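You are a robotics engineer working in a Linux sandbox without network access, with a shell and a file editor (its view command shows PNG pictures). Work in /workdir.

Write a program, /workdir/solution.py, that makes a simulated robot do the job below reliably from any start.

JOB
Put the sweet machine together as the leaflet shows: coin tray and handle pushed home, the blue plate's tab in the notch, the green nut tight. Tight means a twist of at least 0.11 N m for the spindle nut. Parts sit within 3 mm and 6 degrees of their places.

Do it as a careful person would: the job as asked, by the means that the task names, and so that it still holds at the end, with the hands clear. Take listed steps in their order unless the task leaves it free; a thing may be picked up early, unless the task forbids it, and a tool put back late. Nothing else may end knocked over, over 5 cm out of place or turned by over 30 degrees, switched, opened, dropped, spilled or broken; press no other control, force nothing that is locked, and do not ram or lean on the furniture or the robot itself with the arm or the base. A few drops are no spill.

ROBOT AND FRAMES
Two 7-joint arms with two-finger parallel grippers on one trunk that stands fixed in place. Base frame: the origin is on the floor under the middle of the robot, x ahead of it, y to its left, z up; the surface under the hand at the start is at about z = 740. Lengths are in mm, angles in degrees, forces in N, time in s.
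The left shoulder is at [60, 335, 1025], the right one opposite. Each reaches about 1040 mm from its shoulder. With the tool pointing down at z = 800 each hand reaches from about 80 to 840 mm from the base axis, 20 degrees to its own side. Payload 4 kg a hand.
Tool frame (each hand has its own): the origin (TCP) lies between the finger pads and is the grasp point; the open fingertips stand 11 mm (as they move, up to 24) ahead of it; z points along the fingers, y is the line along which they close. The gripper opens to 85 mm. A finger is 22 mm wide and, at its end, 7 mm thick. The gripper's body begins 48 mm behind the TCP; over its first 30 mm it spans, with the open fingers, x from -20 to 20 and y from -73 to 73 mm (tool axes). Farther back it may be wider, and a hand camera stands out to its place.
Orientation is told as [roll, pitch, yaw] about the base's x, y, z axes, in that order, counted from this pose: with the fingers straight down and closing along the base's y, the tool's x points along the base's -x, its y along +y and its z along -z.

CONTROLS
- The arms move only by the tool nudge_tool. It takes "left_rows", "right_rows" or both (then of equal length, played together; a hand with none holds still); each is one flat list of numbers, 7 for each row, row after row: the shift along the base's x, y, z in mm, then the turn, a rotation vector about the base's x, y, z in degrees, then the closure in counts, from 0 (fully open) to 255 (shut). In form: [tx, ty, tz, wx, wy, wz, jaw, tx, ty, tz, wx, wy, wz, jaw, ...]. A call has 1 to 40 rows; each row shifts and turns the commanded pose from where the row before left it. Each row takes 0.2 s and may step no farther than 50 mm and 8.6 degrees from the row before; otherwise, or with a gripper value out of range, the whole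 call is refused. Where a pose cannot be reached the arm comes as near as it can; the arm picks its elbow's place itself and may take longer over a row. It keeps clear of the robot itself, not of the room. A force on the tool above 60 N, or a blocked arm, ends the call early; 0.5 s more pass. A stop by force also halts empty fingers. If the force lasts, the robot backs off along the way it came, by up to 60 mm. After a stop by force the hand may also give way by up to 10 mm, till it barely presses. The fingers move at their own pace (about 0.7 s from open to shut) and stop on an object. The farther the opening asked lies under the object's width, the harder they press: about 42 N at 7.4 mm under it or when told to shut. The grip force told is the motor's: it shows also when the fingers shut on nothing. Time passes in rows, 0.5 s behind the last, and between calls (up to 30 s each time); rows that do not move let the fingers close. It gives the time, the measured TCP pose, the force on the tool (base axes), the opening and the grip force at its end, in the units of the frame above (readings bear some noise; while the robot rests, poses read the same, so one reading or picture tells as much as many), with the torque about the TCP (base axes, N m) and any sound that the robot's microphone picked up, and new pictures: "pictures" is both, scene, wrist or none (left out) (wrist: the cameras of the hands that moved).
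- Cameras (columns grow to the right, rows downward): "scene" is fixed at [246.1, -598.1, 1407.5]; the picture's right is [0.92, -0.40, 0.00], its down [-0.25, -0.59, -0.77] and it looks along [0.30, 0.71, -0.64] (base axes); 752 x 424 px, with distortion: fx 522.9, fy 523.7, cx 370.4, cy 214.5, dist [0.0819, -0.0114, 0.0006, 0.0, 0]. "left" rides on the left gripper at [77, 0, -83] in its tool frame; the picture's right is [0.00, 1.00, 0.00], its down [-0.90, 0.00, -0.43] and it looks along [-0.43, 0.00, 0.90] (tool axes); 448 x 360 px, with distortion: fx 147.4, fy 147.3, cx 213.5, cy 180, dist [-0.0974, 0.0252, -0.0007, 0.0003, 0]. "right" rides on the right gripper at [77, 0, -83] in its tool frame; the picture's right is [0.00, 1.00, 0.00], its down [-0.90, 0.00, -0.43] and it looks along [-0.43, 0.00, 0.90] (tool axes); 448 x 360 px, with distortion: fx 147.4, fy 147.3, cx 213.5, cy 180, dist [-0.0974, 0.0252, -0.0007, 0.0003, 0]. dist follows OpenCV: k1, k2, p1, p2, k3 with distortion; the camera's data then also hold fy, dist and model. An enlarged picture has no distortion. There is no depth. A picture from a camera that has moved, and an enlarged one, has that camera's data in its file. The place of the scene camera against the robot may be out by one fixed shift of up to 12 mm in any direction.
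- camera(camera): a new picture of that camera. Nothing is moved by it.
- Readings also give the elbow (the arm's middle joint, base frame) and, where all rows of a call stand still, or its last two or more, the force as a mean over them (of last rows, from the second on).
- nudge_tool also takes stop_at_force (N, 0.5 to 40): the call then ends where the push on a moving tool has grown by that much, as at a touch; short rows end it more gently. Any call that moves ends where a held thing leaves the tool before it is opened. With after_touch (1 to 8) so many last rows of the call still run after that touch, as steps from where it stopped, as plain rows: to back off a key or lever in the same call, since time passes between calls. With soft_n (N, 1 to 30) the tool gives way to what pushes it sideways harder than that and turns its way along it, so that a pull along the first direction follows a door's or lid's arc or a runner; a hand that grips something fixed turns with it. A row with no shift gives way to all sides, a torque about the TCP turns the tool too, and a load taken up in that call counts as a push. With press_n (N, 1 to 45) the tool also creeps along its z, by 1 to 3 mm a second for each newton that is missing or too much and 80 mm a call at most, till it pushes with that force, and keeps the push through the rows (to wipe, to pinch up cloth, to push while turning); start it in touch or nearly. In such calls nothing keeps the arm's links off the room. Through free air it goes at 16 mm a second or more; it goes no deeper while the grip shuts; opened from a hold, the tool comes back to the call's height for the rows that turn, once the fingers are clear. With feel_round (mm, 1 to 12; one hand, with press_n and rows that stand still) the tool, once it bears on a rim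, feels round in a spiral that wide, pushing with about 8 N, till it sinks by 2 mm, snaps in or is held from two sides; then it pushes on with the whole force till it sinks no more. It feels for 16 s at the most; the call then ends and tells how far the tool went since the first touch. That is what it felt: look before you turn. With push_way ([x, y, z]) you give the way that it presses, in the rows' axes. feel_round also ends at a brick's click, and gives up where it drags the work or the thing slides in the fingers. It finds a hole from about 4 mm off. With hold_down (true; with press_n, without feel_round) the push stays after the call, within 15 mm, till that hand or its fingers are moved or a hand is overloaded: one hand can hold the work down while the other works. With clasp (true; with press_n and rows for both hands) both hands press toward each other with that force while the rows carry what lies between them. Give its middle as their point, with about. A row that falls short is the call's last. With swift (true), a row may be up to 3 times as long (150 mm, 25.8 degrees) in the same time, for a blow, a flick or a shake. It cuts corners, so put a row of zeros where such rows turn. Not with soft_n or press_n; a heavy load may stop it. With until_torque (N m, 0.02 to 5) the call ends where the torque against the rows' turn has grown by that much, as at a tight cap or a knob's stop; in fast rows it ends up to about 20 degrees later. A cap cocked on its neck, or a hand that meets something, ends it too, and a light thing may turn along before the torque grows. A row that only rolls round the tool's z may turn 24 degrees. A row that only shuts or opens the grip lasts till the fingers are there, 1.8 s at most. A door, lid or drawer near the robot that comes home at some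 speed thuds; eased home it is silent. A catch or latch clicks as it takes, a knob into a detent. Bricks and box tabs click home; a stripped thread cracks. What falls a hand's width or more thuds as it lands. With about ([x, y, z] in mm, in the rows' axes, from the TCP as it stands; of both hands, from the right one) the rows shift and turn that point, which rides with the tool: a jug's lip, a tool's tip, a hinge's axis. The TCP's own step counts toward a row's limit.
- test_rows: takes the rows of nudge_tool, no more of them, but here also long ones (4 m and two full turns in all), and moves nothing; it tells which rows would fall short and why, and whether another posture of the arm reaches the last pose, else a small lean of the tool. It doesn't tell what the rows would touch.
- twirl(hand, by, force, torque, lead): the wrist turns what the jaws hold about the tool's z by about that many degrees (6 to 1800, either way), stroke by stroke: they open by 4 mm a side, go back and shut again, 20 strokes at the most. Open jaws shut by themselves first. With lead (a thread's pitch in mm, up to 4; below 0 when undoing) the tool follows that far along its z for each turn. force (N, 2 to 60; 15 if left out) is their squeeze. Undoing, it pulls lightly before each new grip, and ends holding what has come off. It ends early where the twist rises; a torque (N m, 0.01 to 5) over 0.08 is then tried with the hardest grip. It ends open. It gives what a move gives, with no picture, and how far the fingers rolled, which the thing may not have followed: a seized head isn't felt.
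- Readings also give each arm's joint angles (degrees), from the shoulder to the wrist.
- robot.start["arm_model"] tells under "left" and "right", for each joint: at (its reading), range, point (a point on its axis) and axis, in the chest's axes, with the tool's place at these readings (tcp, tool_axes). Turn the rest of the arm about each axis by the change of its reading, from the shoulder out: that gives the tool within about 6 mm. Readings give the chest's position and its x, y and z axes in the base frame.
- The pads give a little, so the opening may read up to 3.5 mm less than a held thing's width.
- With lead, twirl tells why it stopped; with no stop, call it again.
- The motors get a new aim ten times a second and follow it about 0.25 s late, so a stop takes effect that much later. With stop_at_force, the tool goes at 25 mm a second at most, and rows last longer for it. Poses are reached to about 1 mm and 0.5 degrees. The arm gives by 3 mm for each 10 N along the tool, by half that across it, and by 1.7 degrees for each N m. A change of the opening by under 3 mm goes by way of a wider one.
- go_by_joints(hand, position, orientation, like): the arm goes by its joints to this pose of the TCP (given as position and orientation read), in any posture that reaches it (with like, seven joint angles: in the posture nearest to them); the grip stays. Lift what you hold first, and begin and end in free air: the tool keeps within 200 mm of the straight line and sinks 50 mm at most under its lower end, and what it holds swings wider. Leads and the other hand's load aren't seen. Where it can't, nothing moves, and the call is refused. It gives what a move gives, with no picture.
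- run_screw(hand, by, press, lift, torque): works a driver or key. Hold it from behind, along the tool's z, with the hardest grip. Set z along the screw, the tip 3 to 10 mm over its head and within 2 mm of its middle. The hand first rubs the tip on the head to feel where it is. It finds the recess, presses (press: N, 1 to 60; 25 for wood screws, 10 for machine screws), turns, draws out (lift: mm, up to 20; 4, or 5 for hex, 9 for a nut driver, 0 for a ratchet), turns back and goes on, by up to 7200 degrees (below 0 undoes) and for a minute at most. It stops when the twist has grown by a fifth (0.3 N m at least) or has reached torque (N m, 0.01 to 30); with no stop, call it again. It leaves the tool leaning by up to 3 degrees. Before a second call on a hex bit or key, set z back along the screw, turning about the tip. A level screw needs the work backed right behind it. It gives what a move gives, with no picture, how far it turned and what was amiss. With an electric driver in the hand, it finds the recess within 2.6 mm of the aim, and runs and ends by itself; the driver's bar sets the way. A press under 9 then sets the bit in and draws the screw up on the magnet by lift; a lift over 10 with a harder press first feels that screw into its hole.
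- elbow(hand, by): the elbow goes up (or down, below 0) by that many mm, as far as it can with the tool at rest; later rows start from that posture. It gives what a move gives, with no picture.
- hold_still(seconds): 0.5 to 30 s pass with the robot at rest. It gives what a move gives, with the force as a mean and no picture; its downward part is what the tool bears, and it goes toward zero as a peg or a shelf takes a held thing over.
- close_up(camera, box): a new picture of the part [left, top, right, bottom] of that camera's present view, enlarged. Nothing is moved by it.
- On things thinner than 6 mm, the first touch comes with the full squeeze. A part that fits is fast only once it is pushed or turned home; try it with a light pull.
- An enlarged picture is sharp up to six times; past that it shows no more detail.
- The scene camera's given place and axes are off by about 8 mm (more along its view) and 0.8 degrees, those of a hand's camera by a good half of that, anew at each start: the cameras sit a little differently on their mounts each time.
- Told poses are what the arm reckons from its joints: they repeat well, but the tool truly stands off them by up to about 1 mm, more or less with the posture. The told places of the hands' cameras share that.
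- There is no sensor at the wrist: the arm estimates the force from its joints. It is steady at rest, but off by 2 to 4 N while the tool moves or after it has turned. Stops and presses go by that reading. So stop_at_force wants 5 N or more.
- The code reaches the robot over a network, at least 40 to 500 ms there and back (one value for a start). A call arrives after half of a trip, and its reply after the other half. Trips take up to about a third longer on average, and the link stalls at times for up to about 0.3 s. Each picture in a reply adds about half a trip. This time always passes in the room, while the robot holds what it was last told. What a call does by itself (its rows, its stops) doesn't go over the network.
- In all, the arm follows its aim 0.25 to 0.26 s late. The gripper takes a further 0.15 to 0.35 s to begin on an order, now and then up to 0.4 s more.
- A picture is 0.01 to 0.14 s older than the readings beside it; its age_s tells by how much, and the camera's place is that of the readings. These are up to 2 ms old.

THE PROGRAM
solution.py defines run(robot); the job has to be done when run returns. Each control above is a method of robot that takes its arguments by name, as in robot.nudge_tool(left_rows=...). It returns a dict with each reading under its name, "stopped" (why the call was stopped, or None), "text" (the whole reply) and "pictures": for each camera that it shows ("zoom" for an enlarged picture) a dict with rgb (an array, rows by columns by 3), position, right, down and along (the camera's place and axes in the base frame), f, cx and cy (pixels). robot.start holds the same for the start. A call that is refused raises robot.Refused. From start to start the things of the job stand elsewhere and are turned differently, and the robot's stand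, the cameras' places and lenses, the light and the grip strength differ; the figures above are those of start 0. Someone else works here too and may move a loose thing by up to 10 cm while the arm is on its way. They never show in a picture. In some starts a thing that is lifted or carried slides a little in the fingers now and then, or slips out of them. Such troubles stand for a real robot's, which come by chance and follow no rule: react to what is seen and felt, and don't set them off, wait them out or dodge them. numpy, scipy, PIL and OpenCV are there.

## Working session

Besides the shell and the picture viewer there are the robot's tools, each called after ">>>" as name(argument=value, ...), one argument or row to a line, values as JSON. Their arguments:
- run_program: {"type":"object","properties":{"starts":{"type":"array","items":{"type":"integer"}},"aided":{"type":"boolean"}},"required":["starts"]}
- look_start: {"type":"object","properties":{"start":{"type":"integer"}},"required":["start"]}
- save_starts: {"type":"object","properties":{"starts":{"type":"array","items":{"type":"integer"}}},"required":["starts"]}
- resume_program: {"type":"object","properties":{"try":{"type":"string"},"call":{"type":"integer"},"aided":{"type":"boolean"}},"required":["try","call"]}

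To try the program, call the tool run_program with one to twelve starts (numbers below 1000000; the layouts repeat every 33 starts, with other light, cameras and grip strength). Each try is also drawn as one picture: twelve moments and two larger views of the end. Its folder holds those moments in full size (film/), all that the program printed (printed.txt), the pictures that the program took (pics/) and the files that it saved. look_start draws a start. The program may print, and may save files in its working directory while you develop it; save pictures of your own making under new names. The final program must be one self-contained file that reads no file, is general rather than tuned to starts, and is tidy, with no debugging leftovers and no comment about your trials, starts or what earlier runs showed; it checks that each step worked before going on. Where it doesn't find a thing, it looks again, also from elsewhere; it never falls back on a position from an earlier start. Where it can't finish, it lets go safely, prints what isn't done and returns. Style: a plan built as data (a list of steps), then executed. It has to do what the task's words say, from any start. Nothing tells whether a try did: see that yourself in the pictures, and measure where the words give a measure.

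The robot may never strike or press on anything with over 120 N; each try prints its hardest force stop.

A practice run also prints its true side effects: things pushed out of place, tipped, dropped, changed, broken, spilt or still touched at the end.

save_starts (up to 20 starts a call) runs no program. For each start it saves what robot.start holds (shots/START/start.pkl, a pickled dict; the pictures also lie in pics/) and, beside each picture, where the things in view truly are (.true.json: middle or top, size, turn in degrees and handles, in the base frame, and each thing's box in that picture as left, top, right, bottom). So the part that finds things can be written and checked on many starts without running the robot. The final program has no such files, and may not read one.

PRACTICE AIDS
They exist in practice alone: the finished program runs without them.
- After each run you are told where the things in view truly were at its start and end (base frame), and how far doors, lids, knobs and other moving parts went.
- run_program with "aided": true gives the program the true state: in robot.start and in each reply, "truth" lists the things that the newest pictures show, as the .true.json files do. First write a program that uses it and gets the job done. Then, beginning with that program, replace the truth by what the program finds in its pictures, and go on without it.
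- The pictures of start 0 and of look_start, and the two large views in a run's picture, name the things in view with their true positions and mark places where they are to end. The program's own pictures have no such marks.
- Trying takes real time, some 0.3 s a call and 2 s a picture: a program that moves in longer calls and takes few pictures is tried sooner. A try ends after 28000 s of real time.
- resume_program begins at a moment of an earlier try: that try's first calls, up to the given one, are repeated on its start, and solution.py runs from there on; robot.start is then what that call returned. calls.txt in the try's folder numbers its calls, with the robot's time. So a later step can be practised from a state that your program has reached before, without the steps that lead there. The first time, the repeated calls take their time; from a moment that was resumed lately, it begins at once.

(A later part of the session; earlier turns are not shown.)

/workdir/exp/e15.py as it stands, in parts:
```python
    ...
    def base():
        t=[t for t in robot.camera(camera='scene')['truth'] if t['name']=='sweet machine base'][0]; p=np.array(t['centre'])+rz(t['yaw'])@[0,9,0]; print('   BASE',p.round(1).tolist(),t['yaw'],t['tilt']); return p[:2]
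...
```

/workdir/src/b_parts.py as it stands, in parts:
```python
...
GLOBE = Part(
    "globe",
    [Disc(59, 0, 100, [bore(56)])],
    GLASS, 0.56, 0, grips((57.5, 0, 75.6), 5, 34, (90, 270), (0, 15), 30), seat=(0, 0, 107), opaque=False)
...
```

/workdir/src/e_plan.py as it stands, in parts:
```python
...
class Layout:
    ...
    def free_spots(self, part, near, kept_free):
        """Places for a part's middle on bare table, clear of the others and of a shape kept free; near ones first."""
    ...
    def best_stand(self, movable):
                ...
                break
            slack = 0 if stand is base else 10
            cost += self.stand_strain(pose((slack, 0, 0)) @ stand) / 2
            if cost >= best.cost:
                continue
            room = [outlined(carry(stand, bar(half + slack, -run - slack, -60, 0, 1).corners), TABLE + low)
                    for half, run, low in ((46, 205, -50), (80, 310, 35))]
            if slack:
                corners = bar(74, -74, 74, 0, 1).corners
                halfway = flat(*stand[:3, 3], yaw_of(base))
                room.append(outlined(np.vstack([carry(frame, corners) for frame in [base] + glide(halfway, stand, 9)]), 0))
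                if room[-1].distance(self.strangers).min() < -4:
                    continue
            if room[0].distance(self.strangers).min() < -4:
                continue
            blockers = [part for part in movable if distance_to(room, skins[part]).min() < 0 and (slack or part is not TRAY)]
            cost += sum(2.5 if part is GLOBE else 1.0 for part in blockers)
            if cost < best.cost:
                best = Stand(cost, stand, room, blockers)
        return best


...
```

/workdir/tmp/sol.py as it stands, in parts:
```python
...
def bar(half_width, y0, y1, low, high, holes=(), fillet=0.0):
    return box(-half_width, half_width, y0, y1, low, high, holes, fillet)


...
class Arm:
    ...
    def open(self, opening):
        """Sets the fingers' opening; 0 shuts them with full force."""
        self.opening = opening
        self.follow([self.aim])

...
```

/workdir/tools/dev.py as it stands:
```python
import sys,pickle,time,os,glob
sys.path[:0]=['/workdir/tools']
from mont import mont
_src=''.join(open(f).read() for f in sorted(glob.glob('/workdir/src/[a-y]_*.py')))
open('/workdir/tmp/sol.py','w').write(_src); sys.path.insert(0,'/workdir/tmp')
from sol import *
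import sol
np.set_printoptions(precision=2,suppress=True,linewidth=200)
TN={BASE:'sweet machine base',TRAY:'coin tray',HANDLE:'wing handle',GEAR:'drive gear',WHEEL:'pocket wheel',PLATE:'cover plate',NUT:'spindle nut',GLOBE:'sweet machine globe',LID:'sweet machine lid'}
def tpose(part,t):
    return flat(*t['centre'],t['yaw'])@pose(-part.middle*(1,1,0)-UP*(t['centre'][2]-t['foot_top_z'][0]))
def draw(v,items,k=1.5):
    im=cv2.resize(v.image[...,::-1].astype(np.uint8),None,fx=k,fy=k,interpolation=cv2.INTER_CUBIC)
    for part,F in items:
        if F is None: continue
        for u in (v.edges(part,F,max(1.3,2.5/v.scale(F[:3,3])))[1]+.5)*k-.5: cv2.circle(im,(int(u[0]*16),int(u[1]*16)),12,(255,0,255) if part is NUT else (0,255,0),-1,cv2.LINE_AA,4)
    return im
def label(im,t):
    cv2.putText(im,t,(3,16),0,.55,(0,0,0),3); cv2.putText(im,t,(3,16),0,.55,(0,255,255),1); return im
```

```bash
            return min(tools, key=lambda tool: abs(wrap(heading_of(tool) - arm.bearing(tool) - STROKE / 2)))

        self.use(min(self.arms.values(), key=lambda arm: length(arm.wrist(over_nut(arm))) - 10 * (arm is self.arm)))
        arm, grip = self.arm, NUT.grips[0]
        arm.opening = grip.opening
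        self.travel(raised(over_nut(arm), 30))
        self.measure(BASE)
        self.measure(NUT, LOOSE)
        self.frames[NUT][:2, 3] = self.frames[BASE][:2, 3]
        start = over_nut(arm)
        self.checked(arm.move(start, 5, stop_at_force=14))
        free_turn = 360 * (THREAD_TURNS - 0.4)
        for done in range(0, 360 * (THREAD_TURNS + 3), STROKE):
            def screwed(angle):
                return raised(start, -PITCH * min((done + angle) / 360, THREAD_TURNS)) @ flat(yaw=angle)

            arm.settle(screwed(0))
            arm.open(0)
            if abs(arm.gap - grip.width) > 3.5:
                raise Trouble("the fingers missed the nut")
            angles = [0.0]
            while angles[-1] < STROKE:
                angles.append(min(STROKE, angles[-1] + (15 if done + angles[-1] < free_turn else 2.5)))
            stopped = arm.follow([raised(screwed(angle), 0 if done else -1.5) for angle in angles], until_torque=0.35)
            if stopped:
                break
            arm.open(grip.opening - 4)
            self.checked(arm.follow([arm.aim @ flat(yaw=-angle) for angle in np.linspace(0, STROKE, 14)]))
        else:
            raise Trouble("the nut does not come tight")
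        arm.open(grip.opening)
        self.checked(arm.move(arm.within_reach(raised(arm.aim, 40))))
        self.frames[NUT] = self.frames[BASE] @ NUT.seat
        self.measure(NUT, LOOSE, 180)
        self.verify(NUT)

    def stand_back(self):
        for self.arm in (self.arm, *self.arms.values()):
            self.travel(self.arm.rest)

    def recover(self):
        """Frees the hand after a mishap and looks the table over afresh."""
        if self.load:
            part, frame = self.load.part, self.arm.tool @ self.load.held
            for middle in self.layout.free_spots(part, frame[:3, 3], self.kept_free):
                spot = flat(*middle, yaw_of(frame)) @ pose(-part.middle * (1, 1, 0))
                tool = spot @ inverse(self.load.held)
                if self.arm.strain(tool) + self.layout.crowding(tool, self.load.grasp.grip.opening) < 3:
                    self.put_down(spot)
                    break
        self.survey()


Step = namedtuple("Step", "what action arguments")

PLAN = [
    Step("find the parts", Assembly.survey, ()),
    Step("measure the left camera's mount", Assembly.calibrate, ("left",)),
    Step("measure the right camera's mount", Assembly.calibrate, ("right",)),
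    Step("measure where the parts lie", Assembly.survey, ()),
    Step("make room in front of the base", Assembly.make_room, ()),
    Step("push the coin tray home", Assembly.fit_part, (TRAY,)),
    Step("push the wing handle home", Assembly.fit_part, (HANDLE,)),
    Step("put the drive gear on the spindle", Assembly.fit_part, (GEAR,)),
    Step("put the pocket wheel on the spindle", Assembly.fit_part, (WHEEL,)),
    Step("put the cover plate on, its tab in the notch", Assembly.fit_part, (PLATE,)),
    Step("put the nut on the spindle", Assembly.fit_part, (NUT,)),
    Step("tighten the nut", Assembly.tighten, ()),
    Step("put the globe on", Assembly.fit_part, (GLOBE,)),
    Step("put the lid on", Assembly.fit_part, (LID,)),
    Step("take the hands away", Assembly.stand_back, ()),
]
ATTEMPTS = 4


def run(robot):
    job = Assembly(robot)
    for number, step in enumerate(PLAN):
        for attempt in range(ATTEMPTS):
            try:
                if attempt:
                    job.recover()
                step.action(job, *step.arguments)
                break
            except (Trouble, robot.Refused) as trouble:
                print(f"{step.what}: {trouble}")
        else:
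            print("Not done: " + "; ".join(left.what for left in PLAN[number:]))
            return
    print("The sweet machine is put together.")
E
python3 - <<'E'
s=open('/workdir/src/d_arm.py').read()
s=s.replace('''    def settle(self, goal):''','''    def repose(self, goal):
        """Goes to a pose in free air by the joints, in a posture with the wrist unwound."""
        bearing = self.bearing(goal)
        roll = -self.outward * wrap(heading_of(goal) - bearing)
        angles = Rotation.from_matrix((goal @ pose(turn=(0, 180, 0)))[:3, :3]).as_euler("xyz", degrees=True)
        self.note(self.robot.go_by_joints(hand=self.side, position=goal[:3, 3].tolist(), orientation=angles.tolist(),
                                          like=[float(-self.outward * bearing), 25, 0, 80, 0, 75, float(roll)]))
        self.aim = self.tool

    def settle(self, goal):''')
open('/workdir/src/d_arm.py','w').write(s)
E
cat > src/z_dev.py <<'E'


# ---- development logging (not part of the final program)
import pickle as _pk, time as _tm, traceback as _tb
_S = dict(t=0, calls=0, depth=0, views=[], t0=_tm.time(), truth={}, job=None, troubles=0)
_TN = {BASE:'sweet machine base',TRAY:'coin tray',HANDLE:'wing handle',GEAR:'drive gear',WHEEL:'pocket wheel',PLATE:'cover plate',NUT:'spindle nut',GLOBE:'sweet machine globe',LID:'sweet machine lid'}
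def _f(a, n=1): return '[' + ' '.join('%.*f' % (n, x) for x in np.ravel(a)) + ']'
def _P(F):
    if F is None: return 'None'
    return _f(F[:3,3]) + (' h%.1f t%.1f' % (heading_of(F), 180-lean_of(F)) if F[2,2] < 0 else ' y%.1f l%.1f' % (yaw_of(F), lean_of(F)))
def _s(a):
    if isinstance(a, Part): return a.name
    if isinstance(a, Arm): return a.side
    if isinstance(a, np.ndarray): return _P(a) if a.shape == (4,4) else _f(a) if a.size < 13 else 'arr'
    if isinstance(a, float): return '%.2f' % a
    if isinstance(a, Stand): return 'Stand(%.1f %s %s)' % (a.cost, _P(a.frame), _s(a.blockers))
    if isinstance(a, (list, tuple)): return '(' + ','.join(map(_s, a)) + ')' if len(a) < 8 else 'list%d' % len(a)
    return str(a)[:90] if isinstance(a, (str, int, type(None), np.bool_)) else '.'
def _log(*a):
    with open('trace.txt', 'a') as f: print('%6.1f %4d %4d %s' % (_S['t'], _tm.time()-_S['t0'], _S['calls'], ' '*_S['depth']) + ' '.join(map(str, a)), file=f)
def _wrap(cls, name):
    fn = getattr(cls, name)
    def w(self, *a, **k):
        _log('>', name, *map(_s, a)); _S['depth'] += 1
        try: r = fn(self, *a, **k)
        except Trouble as e:
            if not hasattr(e, 'seen'): e.seen = 1; _log('TROUBLE', e); _S['troubles'] += 1
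            raise
        finally: _S['depth'] -= 1
        if r is not None: _log('<', name, _s(r))
        if name == 'measure_load':
            d = self.load.held @ self.load.grasp.grip.tool; _log('  HELD', self.load.part.name, _f(self.load.held[:3,3]-inverse(self.load.grasp.grip.tool)[:3,3], 2), _f(turn_of(d)))
        return r
    setattr(cls, name, w)
for _n in [n for n in vars(Assembly) if not n.startswith('_') and n not in ('use','checked','view_of','place','route','fitting_grasp','search','tool_at')]: _wrap(Assembly, _n)
for _n in ('best_stand',): _wrap(Layout, _n)
PLAN = [st._replace(action=getattr(Assembly, st.action.__name__)) for st in PLAN]
_vi = View.__init__
def _vinit(self, picture, mount, screens=()):
    _vi(self, picture, mount, screens); self.n = len(_S['views']); j = _S['job']
    _S['views'].append(dict(pic={**picture, 'rgb': cv2.imencode('.png', picture['rgb'])[1]}, mount=mount, tool=j.arm.tool, gap=j.arm.gap, side=j.arm.side, fits=[], t=_S['t'],
        frames={p.name: F.copy() for p, F in j.frames.items()}, load=j.load and (j.load.part.name, j.load.held, j.load.grasp.grip.tool), truth=dict(_S['truth'])))
View.__init__ = _vinit
_bf = best_fit
def best_fit(view, part, guesses, spread, pivot=None):
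    r = _bf(view, part, guesses, spread, pivot)
    _S['views'][view.n]['fits'].append((part.name, r.score, r.frame, guesses[0] if len(guesses) else None, spread))
    t = _S['truth'].get(_TN[part]); e = ''
    if t and r.frame is not None: e = 'TRUE d%s y%.0f l%.0f' % (_f(carry(r.frame, part.middle*(1,1,0))[:2]-t['centre'][:2]), t['yaw'], t['tilt']) + ' z%.0f' % t['foot_top_z'][0]
    _log('  FIT v%d' % view.n, part.name, '%.2f' % r.score, _P(r.frame), 'n%d' % len(guesses), e)
    return r
_ft = fit
def fit(views, part, guess, spread, reaches, pivot=None):
    r = _ft(views, part, guess, spread, reaches, pivot)
    if len(spread) > 6: _log('  MOUNT', _f(r[1], 2))
    return r
class _Robot:
    def __init__(self, r): self.r = r; self.start = r.start; self.Refused = r.Refused
    def __getattr__(self, name):
        def call(**k):
            try: r = getattr(self.r, name)(**k)
            except self.r.Refused as e: _log('REFUSED', name, e); raise
            _S['calls'] += 1; _S['t'] = r.get('t', _S['t'])
            if r.get('truth'): _S['truth'].update({t['name']: t for t in r['truth']})
            if name == 'test_rows' and 'every row is in reach' not in r: _log('  TEST', r['text'][:260].replace('\n', ' '))
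            if name in ('nudge_tool', 'go_by_joints', 'hold_still'):
                h = k.get('hand') or ('left' if 'left_rows' in k else 'right' if 'right_rows' in k else _S['job'].arm.side); rows = np.reshape(k.get(h+'_rows', []), (-1, 7))
                x = [(q, r[q]) for q in r if not q.startswith(('stopped','left_','right_','chest','right joints','left joints')) and q not in ('text','pictures','truth','t')]
                _log('  .', name[0], h[0], len(rows), _f(rows[:, :3].sum(0)), {q: v for q, v in k.items() if 'rows' not in q and np.size(v) == 1} or '', '->', _f(r[h+'_position']), _f(r[h+'_orientation']), 'F', _f(r[h+'_ft_force'], 0), 'Tz', r[h+'_ft_torque'][2], 'g', r[h+'_finger_gap'], 'q', _f(r[h+'_joint angles'], 0), (r['stopped'] or '')[11:100], x or '')
            return r
        return call
_ai = Assembly.__init__
def _ainit(self, robot): _S['job'] = self; _ai(self, robot)
Assembly.__init__ = _ainit
_run = run
def run(robot):
    try: _run(_Robot(robot))
    except Exception: _log(_tb.format_exc()); print(_tb.format_exc()[-700:])
    finally:
        L = _S['job'].layout
        _pk.dump(dict(views=_S['views'], maps=(L.bare_depth, L.strange_depth, L.strangers)), open('views.pkl', 'wb')); print('t', _S['t'], 'real', round(_tm.time()-_S['t0']), 'views', len(_S['views']))
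E
cat > tools/build.sh <<'E'
#!/bin/bash
cd /workdir; cat src/[a-y]_*.py > solution.py
if [ "$1" != final ]; then cat src/z_dev.py >> solution.py; [ -n "$1" ] && echo -e "$1" >> solution.py; fi
python3 -c "import solution"; rm -rf __pycache__
E
chmod +x tools/build.sh; tools/build.sh
cat > tools/t4.py <<'E'
from dev import *
import types
ims=[]
for s in (1,2,5,6,8,13,15,17):
    L=pickle.load(open(f'runs/023_start{s}/log.pkl','rb')); T={}
    for l in L:
        if l['tag']=='wide': T.update(l['truth'])
    job=Assembly(types.SimpleNamespace(start=pickle.load(open(f'shots/{s}/start.pkl','rb'))))
    for p in PARTS: job.frames[p]=tpose(p,T[TN[p]])
    V=[View(l['pic'],np.eye(4)) for l in L if l['tag']=='wide']; Y=job.layout; t0=time.time(); Y.map_table(V)
    st=Y.best_stand(PARTS[1:]); B=job.frames[BASE]
    print(s,'%.1fs'%(time.time()-t0),B[:2,3],round(yaw_of(B)),'->',round(st.cost,1),st.frame is not None and (st.frame[:2,3],round(yaw_of(st.frame)),[p.name for p in st.blockers]))
    im=np.dstack([np.clip(Y.strange_depth*3,0,255),(Y.bare_depth>0)*90,0*Y.bare_depth]).astype(np.uint8); im[tuple(cells_of(Y.strangers).T)]=(0,0,255)
    im=cv2.resize(im,None,fx=2,fy=2,interpolation=0)
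    px=lambda P:((P-GRID[0,0])[:,1::-1]/2).astype(np.int32)
    for p in PARTS: cv2.polylines(im,[cv2.convexHull(px(carry(job.frames[p],p.skin)).copy())],True,(255,255,255))
    if st.frame is not None:
        for r in st.room: cv2.polylines(im,[px(r.corners)],True,(0,255,255))
        job.kept_free=st.room
        def take(p,ch): job._p=p
        def put(spot): job.frames[job._p]=spot; print('   move',job._p.name,spot[:2,3]); cv2.polylines(im,[cv2.convexHull(px(carry(spot,job._p.skin)).copy())],True,(255,0,255))
        job.take=take; job.lift=lambda:0; job.put_down=put
        try:
            for p in st.blockers: job.shift_aside(p)
            job.frames[BASE]=st.frame; out=[]
            for p in (TRAY,HANDLE,GEAR,WHEEL,PLATE,NUT,GLOBE,LID):
                if np.isinf(job.fitting_grasp(p,job.frames[p]).cost): job.shift_aside(p,lambda spot: job.fitting_grasp(p,spot).cost<np.inf)
                g=job.fitting_grasp(p,job.frames[p]); out.append('%s %s %.1f t%d'%(p.name.split()[-1],g.arm.side[0],g.cost,180.1-lean_of(g.grip.tool))); job.frames[p]=job.frames[BASE]@p.seat
        except Trouble as e: print('   TROUBLE',e)
        print('  ',' | '.join(out),'%.1fs'%(time.time()-t0))
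    ims.append(im[::-1,::-1][:,30:-50])
mont(ims,'tmp/a.png',4,1)
E
python3 tools/t4.py
```

```text
1 0.8s [639.09 -27.25] 98 -> 3.8 (array([639.09, -27.25]), -30, ['lid'])
   TROUBLE no room to move the lid toTraceback (most recent call last):
  File "/workdir/tools/t4.py", line 30, in <module>
    print('  ',' | '.join(out),'%.1fs'%(time.time()-t0))
                          ^^^
NameError: name 'out' is not defined. Did you mean: 'put'?
```

View /workdir/tmp/a.png

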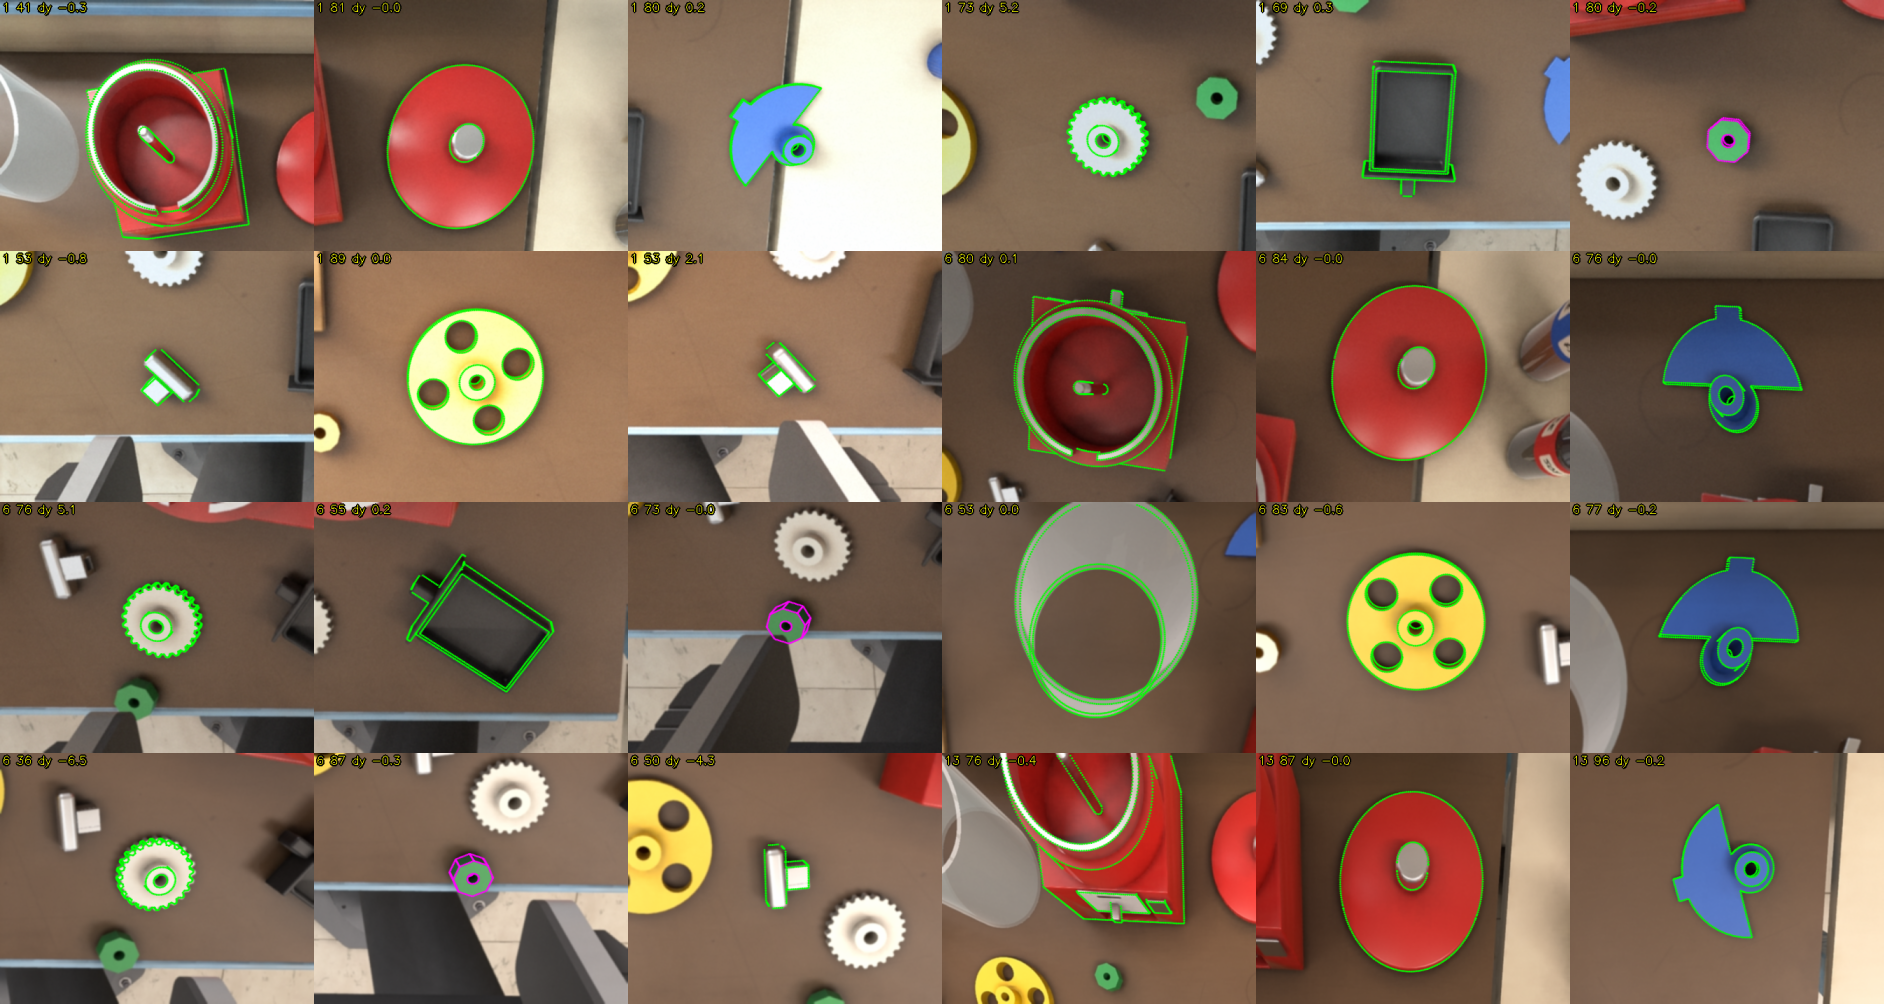

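```bash
cd /workdir && python3 - <<'E'
s=open('src/e_plan.py').read()
s=s.replace('bar(74, -74, 74, 0, 1)','bar(70, -70, 70, 0, 1)')
s=s.replace('''            cost += sum(2.5 if part is GLOBE else 1.0 for part in blockers)
            if cost < best.cost:''','''            cost += sum(0.6 + (part.size / 55) ** 3 for part in blockers)
            if cost < best.cost and all(len(self.free_spots(part, base[:3, 3], room)) for part in blockers):''')
open('src/e_plan.py','w').write(s)
s=open('tools/t4.py').read()
s=s.replace("        try:\n","        out=[]\n        try:\n")
open('tools/t4.py','w').write(s)
E
python3 tools/t4.py
```

```text
1 0.5s [639.09 -27.25] 98 -> 3.7 (array([599.09, -27.25]), -30, ['spindle nut'])
   move spindle nut [420.  60.]
   TROUBLE no room to move the coin tray to
    0.5s
2 1.0s [740.  89.] 90 -> 5.5 (array([680., 109.]), -150, ['pocket wheel', 'spindle nut'])
   move pocket wheel [560.02 500.11]
   move spindle nut [580.  20.]
   move coin tray [480.2  80. ]
   tray l 3.3 t38 | handle l 0.9 t18 | gear l 0.9 t0 | wheel l 1.2 t0 | plate l 1.9 t0 | nut l 1.2 t0 | globe l 0.7 t0 | lid l 1.9 t20 1.5s
5 1.0s [622.63 -88.98] -176 -> 3.5 (array([622.63, -68.98]), -130, ['pocket wheel'])
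   move pocket wheel [460.11 300.01]
   tray l 2.5 t38 | handle r 1.5 t18 | gear r 0.6 t0 | wheel r 1.9 t20 | plate r 0.9 t0 | nut r 0.4 t0 | globe r 1.0 t0 | lid r 1.0 t0 1.6s
6 0.2s [547.11 -38.59] 81 -> 3.0 (array([567.11,   1.41]), -30, [])
   TROUBLE no room to move the coin tray to
    0.2s
8 1.4s [733.77 -42.02] -103 -> inf False
13 1.0s [758.99  23.69] -92 -> 4.0 (array([658.99,  43.69]), -70, ['spindle nut'])
   move spindle nut [ 640. -120.]
   move coin tray [480.2 180. ]
   tray r 2.3 t38 | handle l 1.7 t0 | gear l 1.2 t0 | wheel l 1.0 t0 | plate l 1.8 t0 | nut r 1.4 t20 | globe l 0.8 t0 | lid r 1.4 t20 1.6s
15 1.1s [772.84 -26.  ] 179 -> 6.4 (array([652.84, -66.  ]), -110, ['pocket wheel', 'cover plate'])
   move pocket wheel [560.   360.11]
   move cover plate [561.4  118.05]
   move coin tray [ 600.16 -240.11]
   tray r 2.1 t38 | handle r 2.1 t30 | gear r 0.7 t0 | wheel l 2.6 t20 | plate r 1.3 t0 | nut r 0.7 t0 | globe l 1.4 t15 | lid r 1.3 t20 1.6s
17 0.1s [712.98 117.63] -86 -> 1.8 (array([712.98, 117.63]), -86, ['spindle nut', 'wing handle'])
   move spindle nut [460. 220.]
   move wing handle [620. 240.]
   tray r 2.0 t38 | handle l 1.3 t18 | gear l 2.0 t15 | wheel l 1.5 t20 | plate l 2.0 t20 | nut l 1.5 t20 | globe l 1.1 t15 | lid l 1.3 t20 0.5s
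```

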